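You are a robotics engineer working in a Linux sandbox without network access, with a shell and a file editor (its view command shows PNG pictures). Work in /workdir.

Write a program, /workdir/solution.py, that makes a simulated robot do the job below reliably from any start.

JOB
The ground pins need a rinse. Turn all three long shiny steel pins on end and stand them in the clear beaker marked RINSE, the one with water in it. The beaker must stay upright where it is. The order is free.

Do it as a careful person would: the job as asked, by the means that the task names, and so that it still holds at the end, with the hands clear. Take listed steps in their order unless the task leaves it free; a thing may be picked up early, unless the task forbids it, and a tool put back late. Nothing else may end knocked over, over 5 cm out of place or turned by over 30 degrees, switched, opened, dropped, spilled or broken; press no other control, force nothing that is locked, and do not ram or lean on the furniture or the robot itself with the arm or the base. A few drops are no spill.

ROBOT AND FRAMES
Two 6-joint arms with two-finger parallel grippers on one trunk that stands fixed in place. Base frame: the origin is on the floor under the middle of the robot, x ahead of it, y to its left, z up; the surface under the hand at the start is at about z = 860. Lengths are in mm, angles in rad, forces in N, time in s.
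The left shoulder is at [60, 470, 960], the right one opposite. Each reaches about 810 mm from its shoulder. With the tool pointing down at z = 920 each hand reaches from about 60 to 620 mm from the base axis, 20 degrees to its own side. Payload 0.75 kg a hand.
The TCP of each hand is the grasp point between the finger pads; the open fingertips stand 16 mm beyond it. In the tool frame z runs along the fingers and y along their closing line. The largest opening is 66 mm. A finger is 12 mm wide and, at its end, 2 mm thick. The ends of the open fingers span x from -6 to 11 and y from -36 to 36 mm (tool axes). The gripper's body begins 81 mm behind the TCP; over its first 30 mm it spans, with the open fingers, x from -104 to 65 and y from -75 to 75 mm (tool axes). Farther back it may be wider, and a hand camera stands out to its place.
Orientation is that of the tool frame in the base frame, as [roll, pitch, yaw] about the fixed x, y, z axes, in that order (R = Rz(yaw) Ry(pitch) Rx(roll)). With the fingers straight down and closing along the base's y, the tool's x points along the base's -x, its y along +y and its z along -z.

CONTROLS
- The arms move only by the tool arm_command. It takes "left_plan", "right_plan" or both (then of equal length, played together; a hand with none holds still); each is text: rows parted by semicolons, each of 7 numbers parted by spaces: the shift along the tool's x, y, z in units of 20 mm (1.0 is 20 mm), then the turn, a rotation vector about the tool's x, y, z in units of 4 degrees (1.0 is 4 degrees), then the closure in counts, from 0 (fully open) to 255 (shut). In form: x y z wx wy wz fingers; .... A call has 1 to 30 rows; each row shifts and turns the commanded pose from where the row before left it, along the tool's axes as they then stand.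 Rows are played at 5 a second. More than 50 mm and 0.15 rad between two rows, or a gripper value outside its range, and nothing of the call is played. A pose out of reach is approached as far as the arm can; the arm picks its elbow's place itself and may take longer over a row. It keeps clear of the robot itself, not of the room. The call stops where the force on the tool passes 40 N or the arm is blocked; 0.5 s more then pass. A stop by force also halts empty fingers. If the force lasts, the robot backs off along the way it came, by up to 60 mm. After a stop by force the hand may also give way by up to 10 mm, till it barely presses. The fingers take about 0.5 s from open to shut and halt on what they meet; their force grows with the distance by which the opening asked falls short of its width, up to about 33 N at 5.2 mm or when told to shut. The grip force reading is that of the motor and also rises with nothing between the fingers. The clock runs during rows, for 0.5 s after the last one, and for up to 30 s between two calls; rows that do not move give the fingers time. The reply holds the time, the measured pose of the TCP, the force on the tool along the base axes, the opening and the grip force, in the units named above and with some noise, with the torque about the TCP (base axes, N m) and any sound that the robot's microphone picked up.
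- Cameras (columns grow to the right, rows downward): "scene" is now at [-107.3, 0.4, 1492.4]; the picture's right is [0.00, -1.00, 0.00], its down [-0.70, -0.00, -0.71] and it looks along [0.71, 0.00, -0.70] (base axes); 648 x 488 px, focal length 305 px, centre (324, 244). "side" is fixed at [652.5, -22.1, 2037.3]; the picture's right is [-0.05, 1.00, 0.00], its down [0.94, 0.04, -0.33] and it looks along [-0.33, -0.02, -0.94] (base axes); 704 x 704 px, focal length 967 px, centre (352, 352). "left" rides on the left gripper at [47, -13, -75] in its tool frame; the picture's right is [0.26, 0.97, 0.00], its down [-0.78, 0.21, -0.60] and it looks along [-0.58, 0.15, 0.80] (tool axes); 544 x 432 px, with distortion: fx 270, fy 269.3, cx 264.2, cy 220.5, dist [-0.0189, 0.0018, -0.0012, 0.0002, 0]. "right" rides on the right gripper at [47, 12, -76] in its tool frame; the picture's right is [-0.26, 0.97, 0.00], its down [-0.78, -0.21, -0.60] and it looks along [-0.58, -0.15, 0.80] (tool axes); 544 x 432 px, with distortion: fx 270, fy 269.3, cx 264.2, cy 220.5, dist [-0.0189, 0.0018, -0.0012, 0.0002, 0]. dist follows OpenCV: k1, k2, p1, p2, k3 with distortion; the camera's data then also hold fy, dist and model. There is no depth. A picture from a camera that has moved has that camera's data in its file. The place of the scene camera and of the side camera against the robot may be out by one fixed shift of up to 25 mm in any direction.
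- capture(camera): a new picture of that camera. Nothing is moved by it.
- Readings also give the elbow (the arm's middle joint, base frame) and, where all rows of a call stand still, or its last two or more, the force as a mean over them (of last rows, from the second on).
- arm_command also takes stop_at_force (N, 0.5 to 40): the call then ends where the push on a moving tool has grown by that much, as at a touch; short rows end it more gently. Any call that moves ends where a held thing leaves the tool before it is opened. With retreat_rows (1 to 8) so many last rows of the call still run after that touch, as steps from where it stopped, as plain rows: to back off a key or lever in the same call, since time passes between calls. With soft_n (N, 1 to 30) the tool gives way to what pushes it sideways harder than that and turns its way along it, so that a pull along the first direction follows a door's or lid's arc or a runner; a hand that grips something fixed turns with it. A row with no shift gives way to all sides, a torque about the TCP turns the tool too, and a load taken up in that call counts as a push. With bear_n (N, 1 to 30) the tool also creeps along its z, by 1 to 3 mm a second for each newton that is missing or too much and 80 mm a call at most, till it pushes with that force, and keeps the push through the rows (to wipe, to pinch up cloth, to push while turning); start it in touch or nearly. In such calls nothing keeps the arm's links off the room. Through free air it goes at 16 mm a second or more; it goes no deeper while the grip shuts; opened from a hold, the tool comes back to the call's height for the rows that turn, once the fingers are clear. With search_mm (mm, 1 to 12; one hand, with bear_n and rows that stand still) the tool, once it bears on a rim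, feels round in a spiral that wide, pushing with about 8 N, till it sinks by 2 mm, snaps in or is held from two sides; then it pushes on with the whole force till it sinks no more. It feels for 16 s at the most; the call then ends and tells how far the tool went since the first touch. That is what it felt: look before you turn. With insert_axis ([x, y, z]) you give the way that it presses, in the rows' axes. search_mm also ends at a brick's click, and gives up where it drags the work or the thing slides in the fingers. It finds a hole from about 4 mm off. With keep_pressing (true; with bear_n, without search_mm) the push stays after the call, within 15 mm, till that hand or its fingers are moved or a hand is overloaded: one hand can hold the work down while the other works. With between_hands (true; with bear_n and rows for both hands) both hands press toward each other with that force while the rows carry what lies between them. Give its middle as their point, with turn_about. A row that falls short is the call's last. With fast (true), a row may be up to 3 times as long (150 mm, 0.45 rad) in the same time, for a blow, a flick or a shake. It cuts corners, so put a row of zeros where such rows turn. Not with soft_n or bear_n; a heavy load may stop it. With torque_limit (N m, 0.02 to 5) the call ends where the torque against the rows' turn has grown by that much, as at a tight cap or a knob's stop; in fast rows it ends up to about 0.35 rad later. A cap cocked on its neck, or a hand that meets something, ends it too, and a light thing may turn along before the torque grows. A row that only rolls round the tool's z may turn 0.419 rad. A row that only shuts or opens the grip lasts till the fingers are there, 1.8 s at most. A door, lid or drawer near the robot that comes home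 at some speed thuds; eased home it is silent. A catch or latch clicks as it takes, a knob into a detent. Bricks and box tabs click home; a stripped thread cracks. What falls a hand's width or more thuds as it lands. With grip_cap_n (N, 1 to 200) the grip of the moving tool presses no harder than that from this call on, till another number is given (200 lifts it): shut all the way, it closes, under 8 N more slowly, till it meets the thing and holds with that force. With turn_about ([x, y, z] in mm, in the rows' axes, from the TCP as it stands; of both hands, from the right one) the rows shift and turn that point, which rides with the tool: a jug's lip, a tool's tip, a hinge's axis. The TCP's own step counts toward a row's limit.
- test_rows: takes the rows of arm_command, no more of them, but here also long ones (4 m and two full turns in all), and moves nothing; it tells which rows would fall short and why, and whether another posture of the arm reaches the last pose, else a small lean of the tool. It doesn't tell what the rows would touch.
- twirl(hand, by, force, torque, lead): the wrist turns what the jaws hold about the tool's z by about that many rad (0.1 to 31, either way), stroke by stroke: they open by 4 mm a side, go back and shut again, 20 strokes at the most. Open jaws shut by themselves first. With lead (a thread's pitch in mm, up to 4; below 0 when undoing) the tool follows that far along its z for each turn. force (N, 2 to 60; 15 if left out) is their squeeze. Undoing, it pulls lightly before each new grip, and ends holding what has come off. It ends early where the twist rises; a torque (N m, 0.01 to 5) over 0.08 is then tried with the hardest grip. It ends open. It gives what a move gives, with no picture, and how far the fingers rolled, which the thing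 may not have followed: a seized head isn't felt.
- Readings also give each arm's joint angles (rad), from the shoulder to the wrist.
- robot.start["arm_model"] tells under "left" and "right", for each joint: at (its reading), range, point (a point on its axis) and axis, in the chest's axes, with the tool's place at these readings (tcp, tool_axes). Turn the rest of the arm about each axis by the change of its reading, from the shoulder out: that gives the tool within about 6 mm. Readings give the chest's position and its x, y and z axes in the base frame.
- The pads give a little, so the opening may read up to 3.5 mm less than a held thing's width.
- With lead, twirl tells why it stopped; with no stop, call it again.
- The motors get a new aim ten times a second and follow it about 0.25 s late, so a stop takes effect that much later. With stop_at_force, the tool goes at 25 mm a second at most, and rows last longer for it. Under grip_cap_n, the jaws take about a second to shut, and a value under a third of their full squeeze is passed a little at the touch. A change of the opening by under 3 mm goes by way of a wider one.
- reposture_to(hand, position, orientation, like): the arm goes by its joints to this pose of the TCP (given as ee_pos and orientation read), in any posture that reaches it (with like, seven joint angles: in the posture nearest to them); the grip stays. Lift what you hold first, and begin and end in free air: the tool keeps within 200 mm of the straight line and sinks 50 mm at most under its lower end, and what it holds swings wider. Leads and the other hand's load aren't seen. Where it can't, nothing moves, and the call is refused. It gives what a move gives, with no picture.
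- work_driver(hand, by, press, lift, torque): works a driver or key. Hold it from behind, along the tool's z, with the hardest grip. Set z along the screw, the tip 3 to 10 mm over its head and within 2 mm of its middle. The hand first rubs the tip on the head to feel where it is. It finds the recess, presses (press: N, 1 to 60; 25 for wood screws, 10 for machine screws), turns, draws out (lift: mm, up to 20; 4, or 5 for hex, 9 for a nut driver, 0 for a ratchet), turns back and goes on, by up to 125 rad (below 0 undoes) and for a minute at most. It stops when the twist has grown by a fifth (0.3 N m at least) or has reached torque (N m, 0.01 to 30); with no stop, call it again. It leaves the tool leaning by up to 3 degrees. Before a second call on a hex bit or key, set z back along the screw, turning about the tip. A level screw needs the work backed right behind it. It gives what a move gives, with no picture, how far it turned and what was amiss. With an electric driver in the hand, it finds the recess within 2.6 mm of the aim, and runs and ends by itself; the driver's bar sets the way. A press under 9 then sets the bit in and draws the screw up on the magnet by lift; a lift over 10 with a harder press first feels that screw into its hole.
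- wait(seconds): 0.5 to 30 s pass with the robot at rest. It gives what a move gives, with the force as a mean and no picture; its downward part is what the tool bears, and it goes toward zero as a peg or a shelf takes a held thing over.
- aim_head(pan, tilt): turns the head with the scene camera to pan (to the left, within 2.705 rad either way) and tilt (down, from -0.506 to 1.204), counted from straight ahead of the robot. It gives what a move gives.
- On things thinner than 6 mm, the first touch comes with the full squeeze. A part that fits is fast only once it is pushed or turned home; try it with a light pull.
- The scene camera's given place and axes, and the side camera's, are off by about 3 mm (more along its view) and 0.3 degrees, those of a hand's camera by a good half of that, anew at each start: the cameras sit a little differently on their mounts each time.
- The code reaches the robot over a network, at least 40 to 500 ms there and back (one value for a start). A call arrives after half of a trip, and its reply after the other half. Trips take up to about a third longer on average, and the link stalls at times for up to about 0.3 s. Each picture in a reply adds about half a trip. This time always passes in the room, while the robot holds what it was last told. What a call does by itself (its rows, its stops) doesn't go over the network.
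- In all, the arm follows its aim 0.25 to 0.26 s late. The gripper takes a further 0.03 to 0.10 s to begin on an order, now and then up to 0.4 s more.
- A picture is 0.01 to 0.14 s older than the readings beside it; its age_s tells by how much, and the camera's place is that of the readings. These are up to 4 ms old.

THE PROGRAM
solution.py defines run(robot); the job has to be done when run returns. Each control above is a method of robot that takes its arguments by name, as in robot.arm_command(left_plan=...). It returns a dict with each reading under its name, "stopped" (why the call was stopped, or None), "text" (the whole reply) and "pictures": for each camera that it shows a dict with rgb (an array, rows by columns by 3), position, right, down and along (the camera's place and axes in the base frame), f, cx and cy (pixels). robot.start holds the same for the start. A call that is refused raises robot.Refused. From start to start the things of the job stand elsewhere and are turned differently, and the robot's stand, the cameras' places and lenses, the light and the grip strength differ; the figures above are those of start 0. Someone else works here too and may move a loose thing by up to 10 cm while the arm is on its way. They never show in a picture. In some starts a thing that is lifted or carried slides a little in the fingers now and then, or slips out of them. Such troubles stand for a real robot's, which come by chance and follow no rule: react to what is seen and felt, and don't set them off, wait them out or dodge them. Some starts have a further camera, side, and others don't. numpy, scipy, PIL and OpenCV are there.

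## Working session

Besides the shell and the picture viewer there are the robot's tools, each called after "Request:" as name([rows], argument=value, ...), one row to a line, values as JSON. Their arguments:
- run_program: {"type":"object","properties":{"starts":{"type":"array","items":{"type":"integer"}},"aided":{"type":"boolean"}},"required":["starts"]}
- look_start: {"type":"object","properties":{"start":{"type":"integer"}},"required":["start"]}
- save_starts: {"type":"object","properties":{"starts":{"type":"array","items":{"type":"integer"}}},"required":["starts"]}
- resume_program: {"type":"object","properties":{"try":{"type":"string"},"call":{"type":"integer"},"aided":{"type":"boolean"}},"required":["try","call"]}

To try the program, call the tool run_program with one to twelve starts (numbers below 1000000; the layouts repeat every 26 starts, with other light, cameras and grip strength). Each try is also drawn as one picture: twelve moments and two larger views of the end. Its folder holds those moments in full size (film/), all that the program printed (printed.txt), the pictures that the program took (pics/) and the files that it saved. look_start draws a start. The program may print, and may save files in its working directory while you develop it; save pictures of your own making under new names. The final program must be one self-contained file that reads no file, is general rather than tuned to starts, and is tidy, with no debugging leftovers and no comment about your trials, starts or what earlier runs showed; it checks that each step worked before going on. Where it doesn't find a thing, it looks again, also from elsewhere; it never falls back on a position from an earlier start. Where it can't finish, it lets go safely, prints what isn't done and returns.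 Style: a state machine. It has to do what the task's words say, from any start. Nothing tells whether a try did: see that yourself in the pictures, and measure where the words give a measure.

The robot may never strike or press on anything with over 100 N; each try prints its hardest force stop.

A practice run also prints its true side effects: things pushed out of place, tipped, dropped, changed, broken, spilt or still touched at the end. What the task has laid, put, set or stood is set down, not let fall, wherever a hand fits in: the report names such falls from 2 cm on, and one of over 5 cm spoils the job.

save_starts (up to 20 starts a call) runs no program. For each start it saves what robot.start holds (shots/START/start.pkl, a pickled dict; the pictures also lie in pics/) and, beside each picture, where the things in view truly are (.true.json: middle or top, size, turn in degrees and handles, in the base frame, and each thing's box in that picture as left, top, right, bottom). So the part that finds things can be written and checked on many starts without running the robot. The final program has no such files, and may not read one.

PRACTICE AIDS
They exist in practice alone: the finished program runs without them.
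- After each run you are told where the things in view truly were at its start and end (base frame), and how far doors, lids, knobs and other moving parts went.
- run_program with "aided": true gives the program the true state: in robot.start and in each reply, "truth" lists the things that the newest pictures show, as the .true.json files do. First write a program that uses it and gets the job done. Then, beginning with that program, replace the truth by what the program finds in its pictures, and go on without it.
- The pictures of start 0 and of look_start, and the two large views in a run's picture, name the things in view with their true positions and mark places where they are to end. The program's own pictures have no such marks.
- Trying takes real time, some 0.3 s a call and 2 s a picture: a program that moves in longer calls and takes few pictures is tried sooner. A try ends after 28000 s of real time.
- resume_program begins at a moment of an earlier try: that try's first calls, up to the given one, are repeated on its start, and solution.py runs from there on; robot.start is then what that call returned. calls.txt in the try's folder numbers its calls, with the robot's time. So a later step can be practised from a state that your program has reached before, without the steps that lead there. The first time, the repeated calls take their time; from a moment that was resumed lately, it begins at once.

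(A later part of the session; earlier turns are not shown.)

```bash
cd /workdir && ls && wc -l src/* && cat build.py && cat dev/tail.py
```

```text
build.py
calib0.py
dev
mont.py
pics
runs
shots
solution.py
src
src_v1
start0
summ.py
v
z1.py
   76 src/a_head.py
  188 src/b_arm.py
   61 src/c_view.py
  183 src/d_pins.py
  137 src/e_calib.py
   57 src/f_beaker.py
   45 src/g_watch.py
  161 src/h_plan.py
  404 src/i_job.py
 1312 total
import glob,sys
s=''.join(open(f).read() for f in sorted(glob.glob('/workdir/src/*.py')))
if sys.argv[1:]==['final']: s=''.join(l for l in s.splitlines(True) if not l.rstrip().endswith('# DEV'))
else: s+=open('/workdir/dev/tail.py').read()+'DROP=%d;SCEN=%d\n'%tuple(int(sys.argv[2]) if sys.argv[1:2]==[k] else 0 for k in('drop','scen'))
compile(s,'solution.py','exec');open('/workdir/solution.py','w').write(s)


# ---- DEV
import pickle
np.set_printoptions(precision=1,suppress=True,linewidth=200)
_out=[];_log=[];_cur={}
def dbg(*a):
    if not _out:_out.append(open('out.txt','w'))
    print(*[round(float(x),3) if isinstance(x,(float,np.floating)) else x for x in a],file=_out[0],flush=True)
class Proxy:
    def __init__(s,r): s.r=r;s.start=r.start;s.Refused=r.Refused;s.n=0;s.truth=r.start.get('truth');s.t=0
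    def drop(s,kw):
        key=next(iter(kw));rows=kw[key].split('; ')
        if 'rng' not in _cur:_cur['rng']=np.random.default_rng(int(abs(s.start['left_ee_pos'][0]*977+s.start['right_ee_pos'][1]*131))+DROP);_cur['drops']=0
        rng=_cur['rng']
        if _cur.get('state') not in('lift','upend') or len(rows)<8 or not rows[0].endswith('255') or _cur['drops']>=4 or rng.random()>0.5:return
        _cur['drops']+=1;i=int(rng.integers(2,len(rows)-1));dbg('DROP',_cur['state'],i,len(rows))
        tail=[r.rsplit(' ',1)[0]+' 205' for r in rows[i:i+3]]
        kw[key]='; '.join(rows[:i]+tail+rows[i+3:])
    def __getattr__(s,k):
        def f(**kw):
            if DROP and k=='arm_command' and s.drop(kw):pass
            rep=getattr(s.r,k)(**kw);s.n+=1;s.t=rep.get('t',s.t);s.truth=rep.get('truth');s.rep=rep
            if k=='arm_command':
                h='left' if 'left_plan' in kw else 'right'
                _cur.setdefault('calls',[]).append((s.n,s.t,_cur.get('state'),h,rep[h+'_joint angles'],rep[h+'_width'],rep[h+'_contact_force'],[t for t in s.truth or [] if t['name'] in('steel pin','plastic beaker')]))
                if any(True for w in('sound','heard','thud','click','left the') if w in rep['text'].split('truth')[0]):dbg('TEXT',s.n,[l[:150] for l in rep['text'].split('\n') if not l.startswith(('left_','right_','chest','head ','t:','truth'))])
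            return rep
        return f
def run(robot):
    p=Proxy(robot);job=Job(p);look=job.look
    def lk(arm=None):
        v=look(arm);cam=arm.side if arm else 'scene';T=[t for t in p.truth or [] if t['name'] in('steel pin','plastic beaker')]
        _log.append(dict(cam=cam,tag=_cur.get('state'),pic=p.rep['pictures'][cam],truth=T,q=v.q,qs={a.side:a.q.copy() for a in job.arms},n=p.n,held=job.held and (job.held.middle,job.held.way),holder=job.pick and job.arm.side,beaker=job.beaker,start=p.start.get('truth')))
        if _cur.get('state')!='calibrate':
            dbg('  pic',len(_log)-1,cam,*['(%.0f %.0f %.0f y%.0f t%.0f)'%(*t['centre'],t['yaw'],t.get('tilt',0)) for t in T if t['name']=='steel pin'])
        return v
    job.look=lk
    if SCEN:scenario(job,p)
    def wrap(name):
        f=getattr(job,name)
        def g():
            _cur['state']=name;dbg('==',name,'call',p.n,'t',p.t,job.pick and (job.arm.side,job.pick.slant,job.arm.width));return f()
        g.__name__=name;setattr(job,name,g)
    for name in('calibrate','find_beaker','survey','search','approach','close_in','grasp','lift','upend','aim','lower','release','check','put_down','recover','let_go'):
        if hasattr(job,name):wrap(name)
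    try: job.run()
    finally:
        dbg('cal',np.degrees(job.calibration.errors[:12]),job.calibration.errors[24:27],getattr(job.calibration,'dbg',0))
        pickle.dump(_log,open('log.pkl','wb'));pickle.dump(job.calibration.errors,open('cal.pkl','wb'));pickle.dump(_cur.get('calls'),open('calls.pkl','wb'))
def scenario(job,p):
    T={t['name']:t for t in p.start['truth']};b=T['orange process board'];rng=np.random.default_rng(int(abs(p.start['left_ee_pos'][0]*977))+SCEN)
    edge=b['centre'][1]-max(b['size'][:2])/2;todo=[1];choose=job.choose;done=[]
    def ch(pins):
        if not todo:return choose(pins)
        pins=[q for q in pins if q.middle[2]<868]
        if not pins:return choose(pins)
        pin=max(pins,key=lambda q:q.middle[1]);t=min((t for t in p.truth if t['name']=='steel pin'),key=lambda t:norm(t['centre']-pin.middle))
        off=at_height(pin.middle-t['centre'],0);yaw=rng.choice([-1,-1,-1,-6,4]);g=rng.uniform(6,10)
        x=b['centre'][0]+rng.uniform(-40,20);spot=Pin(np.array([x,edge-g-75*abs(np.sin(np.radians(yaw+1))),863])+off,heading(float(yaw)))
        here,there=(pinches(job.arms,[q],job.beaker,False) for q in(pin,spot))
        job.pick=min((replace(a,spot=c.pin,cost=a.cost+c.cost) for a in here for c in there if (a.arm,a.slant)==(c.arm,c.slant)),key=lambda a:a.cost)
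        dbg('SCEN edge',edge,'gap',g,'yaw',yaw);return True
    job.choose=ch;put=job.put_down
    def pd():
        arm=job.arm;grip=arm.grip
        if todo:arm.grip=lambda o:(grip(8),arm.glide(shifted(arm.pose,25*UP)))
        try:r=put()
        finally:arm.grip=grip
        if todo:todo.clear();job.hints=job.calibration.pin_places
        return r
    job.put_down=pd
```

```bash
cd /workdir && cat src/a_head.py src/b_arm.py src/c_view.py
```

```text
"""Stand the three steel pins in the RINSE beaker.

Each pin is pinched near one end with the hand slanted along it. Half a turn of the wrist
then sets it on end, and it is lowered to the beaker's floor before the fingers open.
The arms' joint readings are first calibrated against the hand cameras.
Lengths are in mm; angles are in rad unless a name or a note says degrees.
"""
import contextlib
import copy
import itertools
from dataclasses import dataclass, replace

import cv2
import numpy as np
from scipy.ndimage import distance_transform_edt
from scipy.optimize import least_squares
from scipy.spatial.transform import Rotation

SIDES = {"left": 1, "right": -1}
UP = np.array([0.0, 0.0, 1.0])

TABLE = 860.0
PIN_COUNT, PIN_LENGTH, PIN_RADIUS = 3, 150.0, 3.0
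PIN_LEVEL = TABLE + PIN_RADIUS


# ---------------------------------------------------------------- geometry

def rx(a):
    return np.array([[1, 0, 0], [0, np.cos(a), -np.sin(a)], [0, np.sin(a), np.cos(a)]])


def ry(a):
    return np.array([[np.cos(a), 0, np.sin(a)], [0, 1, 0], [-np.sin(a), 0, np.cos(a)]])


def rz(a):
    return np.array([[np.cos(a), -np.sin(a), 0], [np.sin(a), np.cos(a), 0], [0, 0, 1]])


def turn(vector):
    return Rotation.from_rotvec(vector).as_matrix()


def turn_between(a, b):
    """Rotation vector, in the axes of a, that takes the axes a to the axes b."""
    return Rotation.from_matrix(a.T @ b).as_rotvec()


def norm(v):
    return np.linalg.norm(v, axis=-1)


def unit(v):
    return v / np.expand_dims(norm(v), -1)


def bearing(v):
    """Compass angle of a vector in degrees."""
    return np.degrees(np.arctan2(v[1], v[0]))


def heading(degrees):
    """Level unit vector, or vectors, of that compass angle."""
    a = np.radians(degrees)
    return np.stack([np.cos(a), np.sin(a), 0 * a], -1)


def at_height(point, z):
    return np.array([point[0], point[1], z], float)


def tool_axes(azimuth, pitch, roll=0.0):
    """Tool that points along azimuth, pitch below level; roll 0 has the camera underneath. Degrees."""
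    a, p, r = np.radians([azimuth, pitch, roll])
    return rz(a) @ ry(p) @ rx(r) @ ry(np.pi / 2)


# ---------------------------------------------------------------- arms

class Trouble(Exception):
    """A step did not work out."""


class Arm:
    """One arm. Poses are true ones, as (position, axes); joint angles are as the motors read them."""

    UPPER, FORE, HAND, CRANK = 305.8, 300.0, 199.8, 0.1962
    REACH = 603.0
    LOW = np.array([-2.98, -1.72, 0.12, -2.98, 0.2, -2.98])
    HIGH = np.array([2.98, 1.17, 3.03, 2.98, 2.12, 2.98])
    OPEN = 66.0

    def __init__(self, robot, side):
        self.robot, self.side, self.sign = robot, side, SIDES[side]
        self.shoulder = np.array([60.0, 470.0 * self.sign, 960.0])
        self.offset = np.zeros(6)       # true joint angles less the read ones
        self.lag = np.zeros((2, 6))     # how far friction leaves each joint behind, going down and up
        self.opening = self.OPEN
        self._read(robot.start)
        self._restart_command()

    def _read(self, reply):
        self.reply = reply
        self.q = np.delete(np.array(reply[self.side + "_joint angles"], float), 2)
        self.width = reply[self.side + "_width"]

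    def _restart_command(self):
        axes = Rotation.from_euler("xyz", self.reply[self.side + "_orientation"]).as_matrix()
        self.command = np.array(self.reply[self.side + "_ee_pos"], float), axes
        self.q_command = self.q.copy()

    def forward(self, q):
        base = rz(-self.sign * q[0])
        fore = base @ ry(q[1] + q[2] - np.pi / 2)
        axes = fore @ rx(-self.sign * q[3]) @ ry(q[4]) @ rx(-self.sign * q[5]) @ ry(np.pi / 2)
        elbow = self.shoulder + base @ ry(q[1] + self.CRANK) @ UP * self.UPPER
        return elbow + fore[:, 0] * self.FORE + axes[:, 2] * self.HAND, axes

    def wrist(self, pose):
        """From the shoulder to the wrist."""
        return pose[0] - pose[1][:, 2] * self.HAND - self.shoulder

    def solve(self, pose, spare=0.0):
        """Joint angles for a pose, elbow up; None if it is not within reach by spare."""
        wrist, axes = self.wrist(pose), pose[1]
        span = norm(wrist)
        if not 150 < span < self.REACH - spare:
            return None
        swing, rise = np.arctan2(wrist[1], wrist[0]), np.arcsin(wrist[2] / span)
        inner = np.arccos((self.UPPER ** 2 + span ** 2 - self.FORE ** 2) / (2 * self.UPPER * span))
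        outer = np.arccos((self.FORE ** 2 + span ** 2 - self.UPPER ** 2) / (2 * self.FORE * span))
        lift, droop = np.pi / 2 - rise - inner - self.CRANK, outer - rise
        m = (rz(swing) @ ry(droop)).T @ axes @ ry(-np.pi / 2)
        q = np.array([-self.sign * swing, lift, droop + np.pi / 2 - lift,
                      -self.sign * np.arctan2(m[1, 0], -m[2, 0]), np.arccos(np.clip(m[0, 0], -1, 1)),
                      -self.sign * np.arctan2(m[0, 1], m[0, 2])]) - self.offset
        return q if np.all((q > self.LOW) & (q < self.HIGH)) else None

    @property
    def pose(self):
        return self.forward(self.q + self.offset)

    @property
    def holds_pin(self):
        return self.opening == 0 and 2.5 < self.width < 8.5

    def line(self, start, end, step, spare=0.0):
        """Joint angles along the straight way between two poses; None if the arm can't follow it."""
        shift, twist = end[0] - start[0], turn_between(start[1], end[1])
        count = int(max(norm(shift) / step, norm(twist) / 0.08)) + 1
        path = [self.solve((start[0] + t * shift, start[1] @ turn(t * twist)), spare)
                for t in np.arange(1, count + 1) / count]
        if any(q is None for q in path) or np.abs(np.diff(path, axis=0)).max(initial=0) > 0.5:
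            return None
        return path

    def _send(self, commands):
        """Play commanded joint angles as rows of the tool's pose."""
        closure = round(255 * (1 - self.opening / self.OPEN))
        rows = []
        for goal in commands:
            start, (position, axes) = self.q_command, self.forward(goal)
            parts = 1 + int(max(norm(position - self.command[0]) / 26, np.abs(goal - start).max() / 0.15,
                                norm(turn_between(self.command[1], axes)) / 0.11))
            for t in np.arange(1, parts + 1) / parts:
                position, axes = self.forward(start + t * (goal - start))
                row = np.r_[self.command[1].T @ (position - self.command[0]) / 20,
                            np.degrees(turn_between(self.command[1], axes)) / 4]
                rows.append(" ".join(f"{v:.4f}" for v in row) + f" {closure}")
                self.command = position, axes
            self.q_command = goal
        for first in range(0, len(rows), 30):
            self._read(self.robot.arm_command(**{self.side + "_plan": "; ".join(rows[first:first + 30])}))
            if self.reply["stopped"]:
                self._restart_command()
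                raise Trouble(f"the {self.side} arm was stopped: {self.reply['stopped']}")

    def follow(self, path):
        """Go through these joint angles in free air, leading each joint by its lag."""
        joint = np.arange(6)
        last, lag, commands = self.q, self.q - self.q_command, []
        rising, driven = np.zeros(6, int), np.zeros(6, bool)
        for q in path:
            moves = np.abs(q - last) > 0.0012
            rising, driven = np.where(moves, q > last, rising), driven | moves
            lag, last = np.where(moves, self.lag[rising, joint], lag), np.where(moves, q, last)
            commands.append(q - lag)
        self._send(commands + commands[-1:])
        lag = self.q - self.q_command
        if np.abs(lag).max() > 0.12:
            self._restart_command()
            raise Trouble(f"the {self.side} arm did not follow")
        self.lag[rising[driven], joint[driven]] = np.clip(lag, -0.04, 0.04)[driven]

    def swing(self, pose, load=np.zeros((1, 3))):
        """Go to a pose by the joints, without letting the load's points (tool frame) dip on the way."""
        start, goal = self.pose, pose and self.solve(pose)
        if goal is None:
            raise Trouble(f"a pose is out of the {self.side} arm's reach")
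        count = 1 + int(max(norm(pose[0] - start[0]) / 21, np.abs(goal - self.q).max() / 0.09,
                            norm(turn_between(start[1], pose[1])) / 0.09))
        path = np.linspace(self.q, goal, count + 1)
        poses = [self.forward(q + self.offset) for q in path]
        lowest = np.array([position[2] + (load @ axes[2]).min() for position, axes in poses])
        for i, dip in enumerate(lowest[[0, -1]].min() - 10 - lowest):
            raised = self.solve((poses[i][0] + dip * UP, poses[i][1]), 15) if dip > 0 else None
            if raised is not None and np.abs(raised - path[i]).max() < 0.6:
                path[i] = raised
        self.follow(path[1:])

    def glide(self, pose, step=12.0, within=None):
        """Go to a pose on a straight line; with within, correct till the tool is that near."""
        path = self.line(self.pose, pose, step)
        if path is None:
            raise Trouble(f"a straight move is out of the {self.side} arm's reach")
        self.follow(path)
        for _ in range(4):
            if within is None or norm(self.pose[0] - pose[0]) < within:
                break
            self.follow(path[-1:])

    def retreat(self, *poses):
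        """Go straight to the first of these poses that can be reached so, if any can."""
        for pose in poses:
            path = self.line(self.pose, pose, 12.0)
            if path:
                return self.follow(path)

    def creep(self, pose, step, slack):
        """Go down to a pose step by step. Ease off and return True on a touch: a lag of slack, or a rising force."""
        start = self.pose
        path, way = self.line(start, pose, step), unit(pose[0] - start[0])
        if path is None:
            raise Trouble(f"a straight move is out of the {self.side} arm's reach")
        last, lags, forces = self.q, [], []
        for q in path:
            rate, last = np.clip((q - last) / 0.0002 / step, -1, 1), q
            self._send([q - self.lag.mean(0) - rate * (self.lag[1] - self.lag[0]) / 2] * 2)
            lags.append((self.forward(q + self.offset)[0] - self.pose[0]) @ way)
            forces.append(self.reply[self.side + "_contact_force"][2])
            dbg("  creep", self.pose[0], round(lags[-1], 1), self.reply[self.side + "_contact_force"])  # DEV
            pressing = len(lags) > 4 and forces[-1] > max(forces[:-2]) + 7 and lags[-1] > lags[-3] + step
            doubt = 0 if forces[-1] > np.median(forces) + 2.5 else 2
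            if pressing or lags[-1] > np.clip(min(lags), 0, 2) + slack + doubt:
                self._ease_off()
                return True
        return False

    def _ease_off(self):
        """Take the push off a touch, but not so far that the tool rises."""
        height, pressed, eased = self.pose[0][2], self.q_command, self.q - self.lag.mean(0)
        for share in (0, 0.5, 0.75, 1):
            self._send([eased + share * (pressed - eased)] * 2)
            dbg("  creep ease", share, self.pose[0][2] - height)  # DEV
            if self.pose[0][2] < height + 0.8:
                break

    def settle(self):
        self._send([self.q_command] * 4)

    def grip(self, opening):
        self.opening = opening
        self.settle()


# ---------------------------------------------------------------- pictures

class View:
    """A picture and the place of its camera. The rows of axes are right, down and along."""

    def __init__(self, picture, arm=None):
        self.rgb = np.ascontiguousarray(picture["rgb"])
        self.arm, self.q = arm, arm.q.copy() if arm else None
        self.lens = np.array([[picture["f"], 0, picture["cx"]],
                              [0, picture.get("fy", picture["f"]), picture["cy"]], [0, 0, 1]], float)
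        self.dist = np.array(picture.get("dist", [0] * 5), float)
        axes = np.array([picture["right"], picture["down"], picture["along"]], float)
        self.read = np.array(picture["position"], float), Rotation.from_matrix(axes).as_matrix()
        self.centre, self.axes = self.read

    def place(self, mount, offset=None):
        """Put the camera where it truly is, given the errors of its mount and of its arm's joints."""
        centre, axes = self.read
        self.centre, self.axes = centre + axes.T @ mount[:3], turn(mount[3:]) @ axes
        if self.arm:
            (read, read_axes), (true, true_axes) = self.arm.forward(self.q), self.arm.forward(self.q + offset)
            error = true_axes @ read_axes.T
            self.centre, self.axes = true + error @ (self.centre - read), self.axes @ error.T

    def against(self, before):
        """This picture divided by an earlier one from the same place: plain grey but for what has changed."""
        view = copy.copy(self)
        view.rgb = np.clip(150 * (self.rgb + 20.0) / (before.rgb + 20.0), 0, 255).astype("u1")
        view.rgb[self.shade() | before.shade()] = 0
        return view

    def shade(self):
        """Where the picture is as dark as the robot."""
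        bright = cv2.medianBlur(self.rgb.max(-1), 5)
        return bright < 0.42 * np.percentile(bright, 80)

    def project(self, points):
        """Pixels of points; far outside the picture for those that are not ahead of the camera."""
        local = (points - self.centre) @ self.axes.T
        ahead = local[..., 2] > 0.5 * norm(local)
        depth = np.where(ahead, local[..., 2], 1e9)
        x, y = local[..., 0] / depth, local[..., 1] / depth
        k1, k2, p1, p2, _ = self.dist
        r = x * x + y * y
        gain = 1 + k1 * r + k2 * r * r
        flat = np.stack([x * gain + 2 * p1 * x * y + p2 * (r + 2 * x * x),
                         y * gain + 2 * p2 * x * y + p1 * (r + 2 * y * y)], -1)
        return np.where(ahead[..., None], flat * np.diag(self.lens)[:2] + self.lens[:2, 2], -99).astype("f4")

    def rays(self, pixels):
        """Unit rays of pixels in the camera's axes."""
        flat = cv2.undistortPoints(np.reshape(pixels, (-1, 1, 2)).astype(float), self.lens, self.dist)[:, 0]
        return unit(np.c_[flat, np.ones(len(flat))])

    def sample(self, image, points):
        """Values of an image of this view at a 2-D array of points, and which of them are in the picture."""
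        pixels = self.project(points)
        inside = np.all((pixels > 1) & (pixels < np.array(image.shape[1::-1]) - 2), -1)
        return cv2.remap(image, pixels, None, cv2.INTER_CUBIC, borderMode=cv2.BORDER_REPLICATE), inside
```

```bash
cd /workdir && cat src/d_pins.py
```

```text
# ---------------------------------------------------------------- finding pins

@dataclass
class Pin:
    middle: np.ndarray
    way: np.ndarray
    length: float = PIN_LENGTH
    ends_seen: tuple = (True, True)
    sure: bool = True       # clear enough to be believed where no pin is expected

    def point(self, along):
        return self.middle + np.multiply.outer(along, self.way)

    @property
    def ends(self):
        return self.point(np.array([-0.5, 0.5]) * self.length)

    def lifted(self, eye, z):
        """The pin that looks the same from the eye, but lies at height z."""
        scale = (eye[2] - z) / (eye[2] - self.middle[2])
        return replace(self, middle=eye + scale * (self.middle - eye), length=scale * self.length)

    def true_to_length(self, eye):
        """A whole pin that was mapped at bench level from the eye, put at the height that its length tells."""
        z = eye[2] - (eye[2] - PIN_LEVEL) * PIN_LENGTH / self.length
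        return self.lifted(eye, np.clip(z, PIN_LEVEL, PIN_LEVEL + 22)).completed()

    def completed(self, guess=None):
        """At full length, counted from the first end that was seen; with none seen, abreast of the guess."""
        if any(self.ends_seen):
            along = (PIN_LENGTH - self.length) / 2 * (1 if self.ends_seen[0] else -1)
        else:
            along = (guess.middle - self.middle) @ self.way
        return Pin(self.point(along), self.way)

    def toward(self, way):
        """The same pin, counted in the sense that agrees with way."""
        return self if self.way @ way > 0 else replace(self, way=-self.way, ends_seen=self.ends_seen[::-1])

    def near(self, other, within):
        """Whether the shorter of two pins, or streaks, lies along the longer."""
        short, long = sorted((self, other), key=lambda pin: pin.length)
        return abs(self.way @ other.way) > 0.98 \
            and replace(long, length=long.length + 40).gap(short.ends).max() < within

    def nearest(self, point):
        return self.point(np.clip((point - self.middle) @ self.way, -self.length / 2, self.length / 2))

    def gap(self, point):
        """Level distance of a point, or points, from the pin."""
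        return norm((point - self.nearest(point))[..., :2])


class Streaks:
    """Thin things on the bench, in a picture that is redrawn as a map at the level of a lying pin."""

    LOW, HIGH = np.array([100.0, -480.0]), np.array([760.0, 560.0])
    ALONG, ACROSS = np.arange(-170, 170.1, 0.5), np.arange(-12, 12.1, 0.5)

    def __init__(self, view):
        self.view = view
        x, y = np.mgrid[self.LOW[0]:self.HIGH[0], self.LOW[1]:self.HIGH[1]]
        ground = np.stack([x, y, np.full_like(x, PIN_LEVEL)], -1)
        colour, valid = view.sample(view.rgb, ground)
        self.colour, coloured = self._paint_over(colour)
        self.by_colour = cv2.dilate(coloured, np.ones((17, 17)))     # where a coloured thing may cast a shadow
        valid &= norm(ground - view.centre) < 4.5 * (view.centre[2] - PIN_LEVEL)
        image = self.colour.max(-1)
        around = cv2.medianBlur(image, 21).astype("f4")
        if valid.any():
            valid &= around > 0.45 * np.percentile(around[valid], 75)
        self.valid = cv2.erode(valid.astype("u1"), np.ones((7, 7))).astype("f4")
        self.relief = (image - around) / (around + 20)
        self.contrast = np.minimum(np.abs(self.relief), 0.35) * self.valid * (coloured == 0)
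        self.pins = self._find()

    @staticmethod
    def _paint_over(colour):
        """The map with its strongly coloured parts filled in from the nearest grey ones; and those parts."""
        coloured = colour.max(-1) + 20.0 > 1.35 * (colour.min(-1) + 20.0)
        coloured = cv2.dilate(coloured.astype("u1"), np.ones((3, 3)))
        return colour[tuple(distance_transform_edt(coloured, return_indices=True)[1])], coloured

    def _strip(self, layer, middle, way):
        side = np.array([-way[1], way[0]])
        cells = middle + self.ALONG[:, None, None] * way + self.ACROSS[:, None] * side - self.LOW
        return cv2.remap(layer, cells[..., ::-1].astype("f4"), None, cv2.INTER_LINEAR)

    def _lines(self):
        """On a 2 mm grid: how well a thin straight line passes through each cell, and its angle."""
        small = cv2.resize(self.contrast, None, fx=0.5, fy=0.5, interpolation=cv2.INTER_AREA)
        rows, columns = small.shape
        size = int(np.hypot(rows, columns)) + 2
        best, angle = np.zeros_like(small), np.zeros_like(small)
        for degrees in range(0, 180, 3):
            warp = cv2.getRotationMatrix2D((columns / 2, rows / 2), degrees, 1)
            warp[:, 2] += (size - columns) / 2, (size - rows) / 2
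            turned = cv2.warpAffine(small, warp, (size, size))
            flank = cv2.blur(turned, (15, 2))
            line = cv2.blur(turned, (15, 3)) - np.maximum(np.roll(flank, 4, 0), np.roll(flank, -5, 0))
            line = np.minimum(line, np.minimum(np.roll(line, 15, 1), np.roll(line, -15, 1)))
            line = cv2.warpAffine(line, warp, (columns, rows), flags=cv2.WARP_INVERSE_MAP | cv2.INTER_LINEAR)
            angle[line > best] = degrees
            best = np.maximum(best, line)
        return best, np.radians(angle)

    def _trace(self, middle, way):
        """Centre a line on its streak and follow it to both ends."""
        half, centre = 40.0, len(self.ALONG) // 2
        for _ in range(4):
            inner = np.outer(np.abs(self.ALONG) < half - 3, np.abs(self.ACROSS) <= 5.5)
            weight = self._strip(self.contrast, middle, way) * inner
            weight = np.maximum(weight - 0.3 * weight[inner].mean(), 0)
            total = weight.sum(1) + 1e-9
            slope, shift = np.polyfit(self.ALONG, weight @ self.ACROSS / total, 1, w=np.sqrt(total))
            side = np.array([-way[1], way[0]])
            middle, way = middle + shift * side, unit(way + slope * side)
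            core = self._strip(self.contrast, middle, way)[:, np.abs(self.ACROSS) <= 3].mean(1)
            level = np.median(core[np.abs(self.ALONG) < half])
            gain = np.minimum(core / (level + 1e-6), 0.9) - 0.45
            first = self.ALONG[centre - np.argmax(np.cumsum(gain[centre::-1]))]
            last = self.ALONG[centre + np.argmax(np.cumsum(gain[centre:]))]
            middle, half = middle + way * (first + last) / 2, (last - first) / 2
            if half < 20:
                break
        return middle, way, half, level

    def _judge(self, middle, way, half, level):
        """The traced streak as a pin, or as the part of one that is in view; None if it is something else."""
        if not 40 < half < 105 or level < 0.03:
            return None
        body, core = np.abs(self.ALONG) < half - 4, np.abs(self.ACROSS) <= 3
        contrast, valid = self._strip(self.contrast, middle, way)[body], self._strip(self.valid, middle, way)
        clutter = sorted(np.median(contrast[:, k * self.ACROSS > 7].mean(1)) / level for k in (-1, 1))
        relief = self._strip(self.relief, middle, way)[body][:, np.abs(self.ACROSS) <= 5]
        edges = np.maximum(np.minimum.accumulate(relief, 1), np.minimum.accumulate(relief[:, ::-1], 1)[:, ::-1])
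        shine = np.median((relief - edges).max(1))
        grain = np.abs(relief[4:] - relief[:-4])[:, 4:-4].mean() / level
        colour = np.log(np.median(self._strip(self.colour, middle, way)[body], axis=0) + 20)
        by_colour = np.median(self._strip(self.by_colour, middle, way)[body], axis=0).max() > 0.5
        same_ground = by_colour or np.abs(colour[4] - colour[-5]).max() < 0.16
        self.raw = getattr(self, "raw", []) + [(middle, way, half, level, shine, clutter, same_ground, grain)]  # DEV
        lettering = self.view.arm is not None and grain > 0.6
        mere_edge = not same_ground and (level < 0.15 or shine < 0.05)
        if level + 0.2 * shine < 0.09 or clutter[0] > 0.3 or lettering or mere_edge:
            return None
        sure = level + 0.2 * shine > 0.135 and (by_colour or clutter[1] < 0.3) and same_ground
        seen = tuple(bool(valid[np.abs(k * self.ALONG - half - 2) < 5][:, core].min() > 0.5) for k in (-1, 1))
        outline = Pin(at_height(middle, PIN_LEVEL), at_height(way, 0), 2 * half)
        rays = outline.ends - self.view.centre
        faces = 1.1 * PIN_RADIUS * np.abs(rays @ outline.way / rays[:, 2])
        pin = Pin(outline.point((faces[0] - faces[1]) / 2), outline.way, 2 * half - faces.sum(), seen, sure)
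        self.feat = getattr(self, "feat", []) + [(pin, level, shine, clutter, same_ground, grain)]  # DEV
        return replace(pin, ends_seen=(False, False)) if all(seen) and pin.length < 140 else pin

    def marking(self, pin, width=3):
        """How much there is to see within width of a pin's place; 1 where it is out of sight."""
        layer = np.where(self.valid > 0, self.contrast, 1).astype("f4")
        strip = self._strip(layer, pin.middle[:2], pin.way[:2])
        return strip[np.abs(self.ALONG) < pin.length / 2][:, np.abs(self.ACROSS) <= width].mean()

    def whole_pins(self, expected=()):
        """The pins that show from end to end; faint ones only at the expected places."""
        return [pin.true_to_length(self.view.centre) for pin in self.pins
                if all(pin.ends_seen) and (pin.sure or any(norm(pin.middle - place) < 25 for place in expected))]

    def _find(self):
        best, angle = self._lines()
        cells = np.moveaxis(np.indices(best.shape), 0, -1) * 2 + 0.5 + self.LOW
        found = []
        for _ in range(16):
            top = np.unravel_index(best.argmax(), best.shape)
            if best[top] < 0.025:
                break
            middle, way, half, level = self._trace(cells[top], np.array([np.sin(angle[top]), np.cos(angle[top])]))
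            for point, reach in ((middle, half + 10), (cells[top], 30)):
                best[(np.abs((cells - point) @ way) < reach) & (np.abs((cells - point) @ [-way[1], way[0]]) < 7)] = 0
            pin = self._judge(middle, way if way[0] > 0 else -way, half, level)
            if pin and all(other.gap(pin.middle) > 5 or abs(other.way @ pin.way) < 0.98 for other in found):
                found.append(pin)
        return found
```

```bash
cd /workdir && cat src/e_calib.py src/f_beaker.py src/g_watch.py src/h_plan.py
```

```text
# ---------------------------------------------------------------- calibration

def firm(misfit):
    """A misfit in small parts, so that the fit never drops it as an outlier."""
    return np.tile(misfit / 8, 64)


class Calibration:
    """The errors of the joint readings and camera mounts that make all pictures of the bench agree."""

    CAMERAS = ("left", "right", "scene")
    SPREAD = np.r_[np.radians([1.5, 1.5, 1.5, 3, 2, 2] * 2), [2, 2, 2, 0.004, 0.004, 0.004] * 2,
                   [12, 12, 12, 0.005, 0.005, 0.005]]
    NOISE = 0.0022      # of a ray

    def __init__(self):
        self.errors = np.zeros(30)
        self.pin_places = []

    def offset(self, side):
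        return self.errors.reshape(5, 6)[self.CAMERAS.index(side)]

    def place(self, view):
        index = self.CAMERAS.index(view.arm.side) if view.arm else 2
        view.place(self.errors.reshape(5, 6)[2 + index], self.errors.reshape(5, 6)[index])
        return view

    @staticmethod
    def _features(view):
        grey = cv2.cvtColor(view.rgb, cv2.COLOR_RGB2GRAY)
        not_robot = cv2.erode((cv2.medianBlur(grey, 15) > 70).astype("u1"), np.ones((9, 9)))
        points, codes = cv2.SIFT_create(contrastThreshold=0.012).detectAndCompute(grey, not_robot)
        if len(points) < 10:
            return None
        return view.rays([p.pt for p in points]), np.sqrt(codes / codes.sum(1, keepdims=True))

    @staticmethod
    def _skew(views, pairs, rays):
        """By what angle each pair of rays misses meeting."""
        centres, axes = np.array([v.centre for v in views])[pairs], np.array([v.axes for v in views])[pairs]
        world = np.einsum("nki,nkij->nkj", rays, axes)
        normals = np.cross(unit(centres[:, 1] - centres[:, 0])[:, None], world)
        return (normals[:, 0] * world[:, 1]).sum(1) / np.sqrt((normals ** 2).sum((1, 2)) + 1e-6)

    def _match(self, views):
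        features = [self._features(view) for view in views]
        pairs, rays = [np.zeros((0, 2), int)], [np.zeros((0, 2, 3))]
        for i, j in itertools.combinations(range(len(views)), 2):
            if features[i] is None or features[j] is None or norm(views[i].centre - views[j].centre) < 30:
                continue
            found = [(features[i][0][m.queryIdx], features[j][0][m.trainIdx])
                     for m, n in cv2.BFMatcher().knnMatch(features[i][1], features[j][1], k=2)
                     if m.distance < 0.75 * n.distance][:80]
            if len(found) >= 5:
                pairs.append(np.tile([i, j], (len(found), 1)))
                rays.append(np.array(found))
        pairs, rays = np.concatenate(pairs), np.concatenate(rays)
        likely = np.abs(self._skew(views, pairs, rays)) < 0.08
        return pairs[likely], rays[likely]

    @staticmethod
    def _landmarks(seen):
        """The pins that several of the hands' views show; seen lists (view, pin)."""
        whole = [pin.true_to_length(view.centre) for view, pin in seen if view.arm and all(pin.ends_seen)]
        marks = []
        while whole:
            groups = [[p for p in whole if norm((p.middle - pin.middle)[:2]) < 14 and abs(p.way @ pin.way) > 0.99]
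                      for pin in whole]
            group = max(groups, key=len)
            if len(group) < 3:
                break
            marks.append(Pin(np.median([p.middle for p in group], axis=0), group[len(group) // 2].way))
            whole = [p for p in whole if norm((p.middle - marks[-1].middle)[:2]) > 20]
        return marks

    @staticmethod
    def _head_shift(seen, marks):
        """The level shift of the head that lays most of the pins that it sees on the marks."""
        shifts = [mark.middle - pin.lifted(view.centre, mark.middle[2]).middle
                  for (view, pin), mark in itertools.product(seen, marks)
                  if not view.arm and abs(pin.way @ mark.way) > 0.997]
        return max((shift for shift in shifts if norm(shift) < 50), default=np.zeros(3),
                   key=lambda shift: sum(norm(shift - other) < 9 for other in shifts) - norm(shift) / 50)

    @staticmethod
    def _sightings(seen, marks, head_shift):
        """Each sighting of a mark as (view, mark's number, rays to its ends, ends seen)."""
        sightings = []
        for (view, pin), (number, mark) in itertools.product(seen, enumerate(marks)):
            pin = pin.toward(mark.way).lifted(view.centre, mark.middle[2])
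            if mark.gap(pin.ends + (0 if view.arm else head_shift)).max() < 13:
                sightings.append((view, number, unit(pin.ends - view.centre) @ view.axes.T, pin.ends_seen))
        return sightings

    def _pin_misfit(self, marks, sightings):
        """Rays against the pins' ends, across and along; and the pins' heights against the bench."""
        seers, numbers, rays, seen = zip(*sightings)
        ends = marks[:, None, :3] + heading(marks[:, 3])[:, None] * np.array([[-0.5], [0.5]]) * PIN_LENGTH
        wanted = unit(ends[list(numbers)] - np.array([view.centre for view in seers])[:, None])
        world = np.array(rays) @ np.array([view.axes for view in seers])
        normal = unit(np.cross(wanted[:, 0], wanted[:, 1]))[:, None]
        across, along = (world * normal).sum(-1), (world * np.cross(normal, wanted)).sum(-1) * seen
        heights = (marks[:, 2] - PIN_LEVEL) / 0.7
        lowest = firm(heights.min()) if len(marks) > 1 else []
        return np.r_[across.ravel() / self.NOISE, along.ravel() / self.NOISE / 2, heights, lowest]

    def fit(self, head_view, hand_views):
        """Find the errors; tell whether the views then agree."""
        views = hand_views + [head_view]
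        pairs, rays = self._match(hand_views)
        if len(pairs) < 100:
            return False

        def misfit(x, sightings=()):
            self.errors = x[:30] * self.SPREAD
            for view in views:
                self.place(view)
            pins = self._pin_misfit(x[30:].reshape(-1, 4), sightings) if sightings else []
            return np.r_[self._skew(views, pairs, rays) / self.NOISE, x[:24], firm(x[24:30]), pins]

        x = np.zeros(30)
        for scale in (8, 2):
            x = least_squares(misfit, x, loss="cauchy", f_scale=scale, max_nfev=8).x
        misfit(x)
        seen = [(view, pin) for view in views for pin in Streaks(view).pins if pin.sure or view is head_view]
        marks = self._landmarks(seen)
        head_shift = self._head_shift(seen, marks)
        sightings = self._sightings(seen, marks, head_shift)
        x[24:27] = head_view.axes @ head_shift / self.SPREAD[24:27]
        x = np.r_[x, np.ravel([[*mark.middle, bearing(mark.way)] for mark in marks])]
        for scale in (3, 1):
            x = least_squares(misfit, x, args=(sightings,), loss="cauchy", f_scale=scale, max_nfev=10).x
        self.pin_places = list(x[30:].reshape(-1, 4)[:, :3])
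        self.dbg = x[30:].reshape(-1, 4), len(sightings), np.mean(np.abs(misfit(x)[:len(pairs)]) < 2)  # DEV
        return np.mean(np.abs(misfit(x)[:len(pairs)]) < 2) > 0.35


# ---------------------------------------------------------------- finding the beaker

FLOOR, WATER, RIM = TABLE + 4, TABLE + 57, TABLE + 100
FLOOR_RADIUS = 28.0


def grid(middle, half_x, half_y, step):
    x, y = np.mgrid[-half_x:half_x + 0.01:step, -half_y:half_y + 0.01:step]
    return np.c_[x.ravel(), y.ravel(), 0 * x.ravel()] + at_height(middle, TABLE)


def outline_scores(view, places):
    """How much darker the picture is just inside than just outside the lower half of a beaker at each place.

    The columns are for its foot and its two sides, each from -1 to 1; hidden parts count zero.
    """
    grey = np.log(cv2.GaussianBlur(cv2.cvtColor(view.rgb, cv2.COLOR_RGB2GRAY).astype("f4"), (0, 0), 0.6) + 15)
    clear, toward = cv2.erode((~view.shade()).astype("u1"), np.ones((5, 5))), view.centre - places
    wall = np.linspace(10, 55, 7)
    tangent = np.degrees(np.arccos(36 / np.maximum(norm(toward[:, :2]), 37)))[:, None] + 0 * wall
    angles = bearing(toward.T)[:, None] + np.hstack([np.linspace(-65, 65, 7) + 0 * tangent, tangent, -tangent])
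    heights = np.r_[np.full(7, 4.5), wall, wall]
    radius = np.where(heights > 5, 34 + 0.072 * heights, 33.5)
    gap = np.maximum(2.0, 1.2 * norm(toward) / view.lens[0, 0])[:, None]
    values, valid = [], True
    for side in (-1, 1):
        points = places[:, None] + heading(angles) * (radius + side * gap)[..., None] + np.outer(heights, UP)
        value, inside = view.sample(grey, points)
        values.append(value)
        valid = valid & inside & (view.sample(clear, points)[0] > 0)
    return (np.tanh((values[1] - values[0]) / 0.3) * valid).reshape(-1, 3, 7).mean(-1)


def beaker_scores(views, places):
    parts = np.mean([outline_scores(view, places) for view in views], axis=0)
    return (parts.mean(1) + parts.min(1)) / 2


def locate_beaker(views, guess, within):
    """The foot of the beaker near the guess, and how clearly it shows."""
    for half, step in ((within, 2.5), (3, 0.5)):
        places = grid(guess, half, half, step)
        scores = beaker_scores(views, places)
        guess = places[scores.argmax()]
    return guess, scores.max()


def water_tint(view, foot):
    """How much bluer than the bench the picture is where the water's surface would be."""
    angles = bearing(view.centre - foot) + np.linspace(-180, 180, 24, endpoint=False)
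    disc = at_height(foot, WATER) + np.linspace(10, 33, 6)[:, None, None] * heading(angles)
    bench = foot + np.linspace(45, 60, 4)[:, None, None] * heading(angles[6:19])
    colour = np.log(cv2.GaussianBlur(view.rgb.astype("f4"), (0, 0), 1.0) + 15)
    tint = (colour[..., 1] + colour[..., 2]) / 2 - colour[..., 0]
    return np.percentile(view.sample(tint, disc)[0], 80) - np.median(view.sample(tint, bench)[0])


# ---------------------------------------------------------------- watching a pin on end

class Change:
    """What differs between two pictures from one place."""

    def __init__(self, before, after):
        self.view = after
        old, new = (np.log(cv2.GaussianBlur(view.rgb.astype("f4"), (0, 0), 0.6) + 25) for view in (before, after))
        new -= np.median(new - old, axis=(0, 1))
        shift = cv2.phaseCorrelate(old.mean(-1), new.mean(-1))[0]
        old = cv2.warpAffine(old, np.c_[np.eye(2), shift], old.shape[1::-1], borderMode=cv2.BORDER_REPLICATE)
        near = cv2.getStructuringElement(cv2.MORPH_CROSS, (3, 3))
        beyond = np.maximum(new - cv2.dilate(old, near), cv2.erode(old, near) - new)
        self.image = np.clip(beyond.max(-1), 0, 0.15)

    def streak(self, lines):
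        """For lines given as rows of points: how much more the picture has changed on them than beside them."""
        aside = unit(np.cross(lines[:, -1:] - lines[:, :1], lines - self.view.centre))
        values = [self.view.sample(self.image, lines + k * aside)[0] for k in (-1.5, 1.5, -7, 7)]
        return (values[0] + values[1] - values[2] - values[3]) / 2

    def held_pin(self, held, pose):
        """The held pin as it now sits in the fingers, and how clearly it shows."""
        grip = held.point((FINGERTIP - held.middle) @ held.way)
        angles, shifts = np.mgrid[-0.8:0.8:0.008, -9:9.1:1.0].reshape(2, -1)
        across = np.cross(held.way, [0, 1, 0])
        ways = np.outer(np.cos(angles), held.way) + np.outer(np.sin(angles), across)
        along = np.arange(20, 175, 1.0)
        lines = pose[0] + (grip + shifts[:, None, None] * across + along[:, None] * ways[:, None]) @ pose[1].T
        streaks = self.streak(lines)
        scores = streaks[:, along < 105].mean(1)
        best = scores.argmax()
        reach = along[np.cumsum(np.minimum(streaks[best] / (scores[best] + 1e-6), 0.8) - 0.35).argmax()] - 2
        return Pin(grip + shifts[best] * across + (reach - PIN_LENGTH / 2) * ways[best], ways[best]), scores[best]

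    def new_pin_in(self, beaker):
        """How clearly a pin shows that stands in the beaker, leaning any way, and was not there before."""
        feet = [place for place in grid(beaker, 28, 28, 4) if norm(place - beaker) <= FLOOR_RADIUS]
        tops = at_height(beaker, RIM) + np.r_[[[0, 0, 0]], 18 * heading(np.arange(0, 360, 10)),
                                              35 * heading(np.arange(0, 360, 5))]
        feet, tops = map(np.array, zip(*itertools.product(feet, tops)))
        lines = feet[:, None] + unit(tops - feet)[:, None] * np.arange(75, 146, 2.5)[:, None]
        return self.streak(lines).mean(1).max()


# ---------------------------------------------------------------- planning

FINGERTIP = np.array([11.0, 0.0, 16.0])     # in the tool's frame: the corner that meets the bench
STUB = 20.0                                 # of the pin behind the fingertips
SLANTS = (20, 27, 34, 41, 48)               # degrees off vertical at which the hand may pinch
SPARE = 20.0                                # of an arm's reach that plans leave unused
AWKWARD, RELAY = 4.0, 1.5                   # costs: of a pick that is worth bettering, of passing a pin on


def shifted(pose, shift):
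    return pose[0] + shift, pose[1]


def backed(pose, distance):
    return shifted(pose, -distance * pose[1][:, 2])


def in_tool(pin, pose):
    """The pin in the tool's frame, squeezed into the plane between the fingers."""
    flat = np.array([1, 0, 1])
    return Pin((pin.middle - pose[0]) @ pose[1] * flat, unit(pin.way @ pose[1] * flat))


def in_room(held, pose):
    return Pin(pose[0] + pose[1] @ held.middle, pose[1] @ held.way)


def pinch_pose(pin, slant):
    """Fingertips on the bench astride the pin's first end, the tool slant degrees off vertical along it."""
    axes = tool_axes(bearing(pin.way), 90 - slant)
    return pin.point(STUB - PIN_LENGTH / 2) - PIN_RADIUS * UP - axes @ FINGERTIP, axes


def upright_pose(held, tip, azimuth, lean):
    """The held pin on end with its tip there, its top leaning away from the hand by lean degrees."""
    slant = np.degrees(np.arctan2(held.way[2], -held.way[0]))
    axes = tool_axes(azimuth, slant + lean, 180)
    return tip - axes @ held.ends[1], axes


def gazing_pose(arm, target, azimuth, pitch, roll, distance):
    """The tool pointing at a target from well above the bench, as steeply as it can up to pitch; or None."""
    for pitch in range(pitch, 24, -4):
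        axes = tool_axes(azimuth, pitch, roll)
        pose = backed((target, axes), max(distance, (target[2] - TABLE - 175) / axes[2, 2]))
        if arm.solve(pose, SPARE) is not None:
            return pose
    return None


def lifted_pose(arm, pinch):
    """High enough above the pinch to turn the wrist over; None if that is out of reach."""
    for drawn, tilt in itertools.product((0, 40, 80), (10, 20, 30)):
        position = pinch[0] + 150 * UP + drawn * unit(at_height(arm.shoulder - pinch[0], 0))
        pose = position, pinch[1] @ ry(-np.radians(tilt))
        if arm.solve(pose, SPARE) is not None:
            return pose
    return None


@dataclass
class Insertion:
    """Poses with the pin on end: short of the beaker, over its mouth and on its floor."""
    cost: float
    short: tuple
    mouth: tuple
    floor: tuple


def strain(arm, *poses):
    """The cost of working near full stretch, where the joints' friction makes the arm jerk."""
    return max(max(norm(arm.wrist(pose)) for pose in poses) - 548, 0) / 12


def plan_insertion(arm, held, beaker, lane=0.0):
    """The best way for this arm to lower the held pin into the beaker; None if there is none."""
    slant = np.degrees(np.arctan2(held.way[2], -held.way[0]))
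    options = []
    for turned, lean in itertools.product(range(5, 50, 5), (14, 10, 6, -6, -10, -14, -18)):
        azimuth = -arm.sign * turned
        ahead, aside = heading(azimuth), heading(azimuth + 90) * lane
        floor = upright_pose(held, at_height(beaker + aside - lean * ahead, FLOOR), azimuth, lean)
        for entry in range(min(lean, 2), lean - 21, -4) if slant + lean >= 24 else ():
            mouth = upright_pose(held, at_height(beaker + aside - 4 * ahead, RIM + 38), azimuth, entry)
            cost = abs(turned - 20) / 12 + (14 - lean) / 10 + (min(lean, 2) - entry) / 16 + strain(arm, mouth, floor)
            cost += 4 * (lean < 0)      # it would cross the pins that stand there
            options.append(Insertion(cost, shifted(mouth, -85 * ahead), mouth, floor))
    for plan in sorted(options, key=lambda plan: plan.cost):
        poses = plan.short, plan.mouth, shifted(plan.floor, -10 * UP)
        if all(arm.solve(pose, SPARE) is not None for pose in poses) and arm.line(*poses[1:], 20, SPARE):
            return plan
    return None


@dataclass
class Pick:
    """How a pin is pinched. With a spot, it is only laid down there for the other arm."""
    cost: float
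    arm: Arm
    pin: Pin
    slant: float
    spot: Pin = None

    @property
    def pinch(self):
        return pinch_pose(self.pin, self.slant)


def clears_beaker(pose, beaker, occupied):
    """Whether the hand in that pose is clear of the beaker and of the pins that lean out of it."""
    tips = np.array([[x, y, 16] for x in (-6, 11) for y in (-12, 12)])
    roots = np.array([[x, y, -62] for x in (-30, 30) for y in (-40, 40)])
    rail = [[x, y, -81] for x in (-32, 0, 32) for y in (-75, -38, 38, 75)]
    mounts = [[x, y, -81] for x in (-104, -68, 65) for y in (-25, 0, 25)]
    points = pose[0] + np.vstack([*np.linspace(tips, roots, 4), rail, mounts]) @ pose[1].T - beaker
    height, radius = points[:, 2], norm(points[:, :2])
    glass = (height < 108) & (radius < 38 + 0.09 * height)
    return not np.any(glass | occupied & (height > 90) & (height < 155) & (radius < 62))


def pinches(arms, pins, beaker, occupied):
    """Every way to pinch one of the pins."""
    picks = []
    for arm, lying, sense, slant in itertools.product(arms, pins, (1, -1), SLANTS):
        pin = Pin(lying.middle, sense * lying.way)
        pinch = pinch_pose(pin, slant)
        way_in = pinch, shifted(pinch, 22 * UP), backed(pinch, 45)
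        if abs(bearing(pin.way)) < 100 and all(clears_beaker(pose, beaker, occupied) for pose in way_in) \
                and arm.line(backed(pinch, 110), pinch, 30, SPARE + 5) and lifted_pose(arm, pinch):
            cost = strain(arm, pinch) + abs(slant - 27) / 14 + max(abs(bearing(pin.way)) - 45, 0) / 30
            cost += 2 * any(other.gap(pinch[0]) < 18 for other in pins if other is not lying)
            picks.append(Pick(cost, arm, pin, slant))
    return picks


def plan_pick(arms, pins, beaker, occupied, free_spots, misses):
    """The best pick: one from which the beaker can be reached, or one that passes a pin on; or None.

    Misses are picks that have failed; other ways are then preferred.
    """
    sample = Pin(np.zeros(3), heading(0))
    onward = {(arm, slant): plan_insertion(arm, in_tool(sample, pinch_pose(sample, slant)), beaker)
              for arm, slant in itertools.product(arms, SLANTS)}

    def direct(picks):
        return [replace(p, cost=p.cost + onward[p.arm, p.slant].cost) for p in picks if onward[p.arm, p.slant]]

    def least(picks):
        return min((pick.cost for pick in picks), default=np.inf)

    possible = pinches(arms, pins, beaker, occupied)
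    picks = direct(possible)
    for spot in free_spots if possible and least(picks) > AWKWARD else ():
        there = pinches(arms, [spot], beaker, occupied)
        rest = RELAY + least(direct(there))
        picks += [replace(p, spot=q.pin, cost=p.cost + q.cost + rest) for p, q in itertools.product(possible, there)
                  if (p.arm, p.slant) == (q.arm, q.slant) and rest < np.inf]
    return min(picks, default=None, key=lambda pick: pick.cost + 2 * sum(
        miss.arm is pick.arm and norm(miss.pinch[0] - pick.pinch[0]) < 25 for miss in misses))
```

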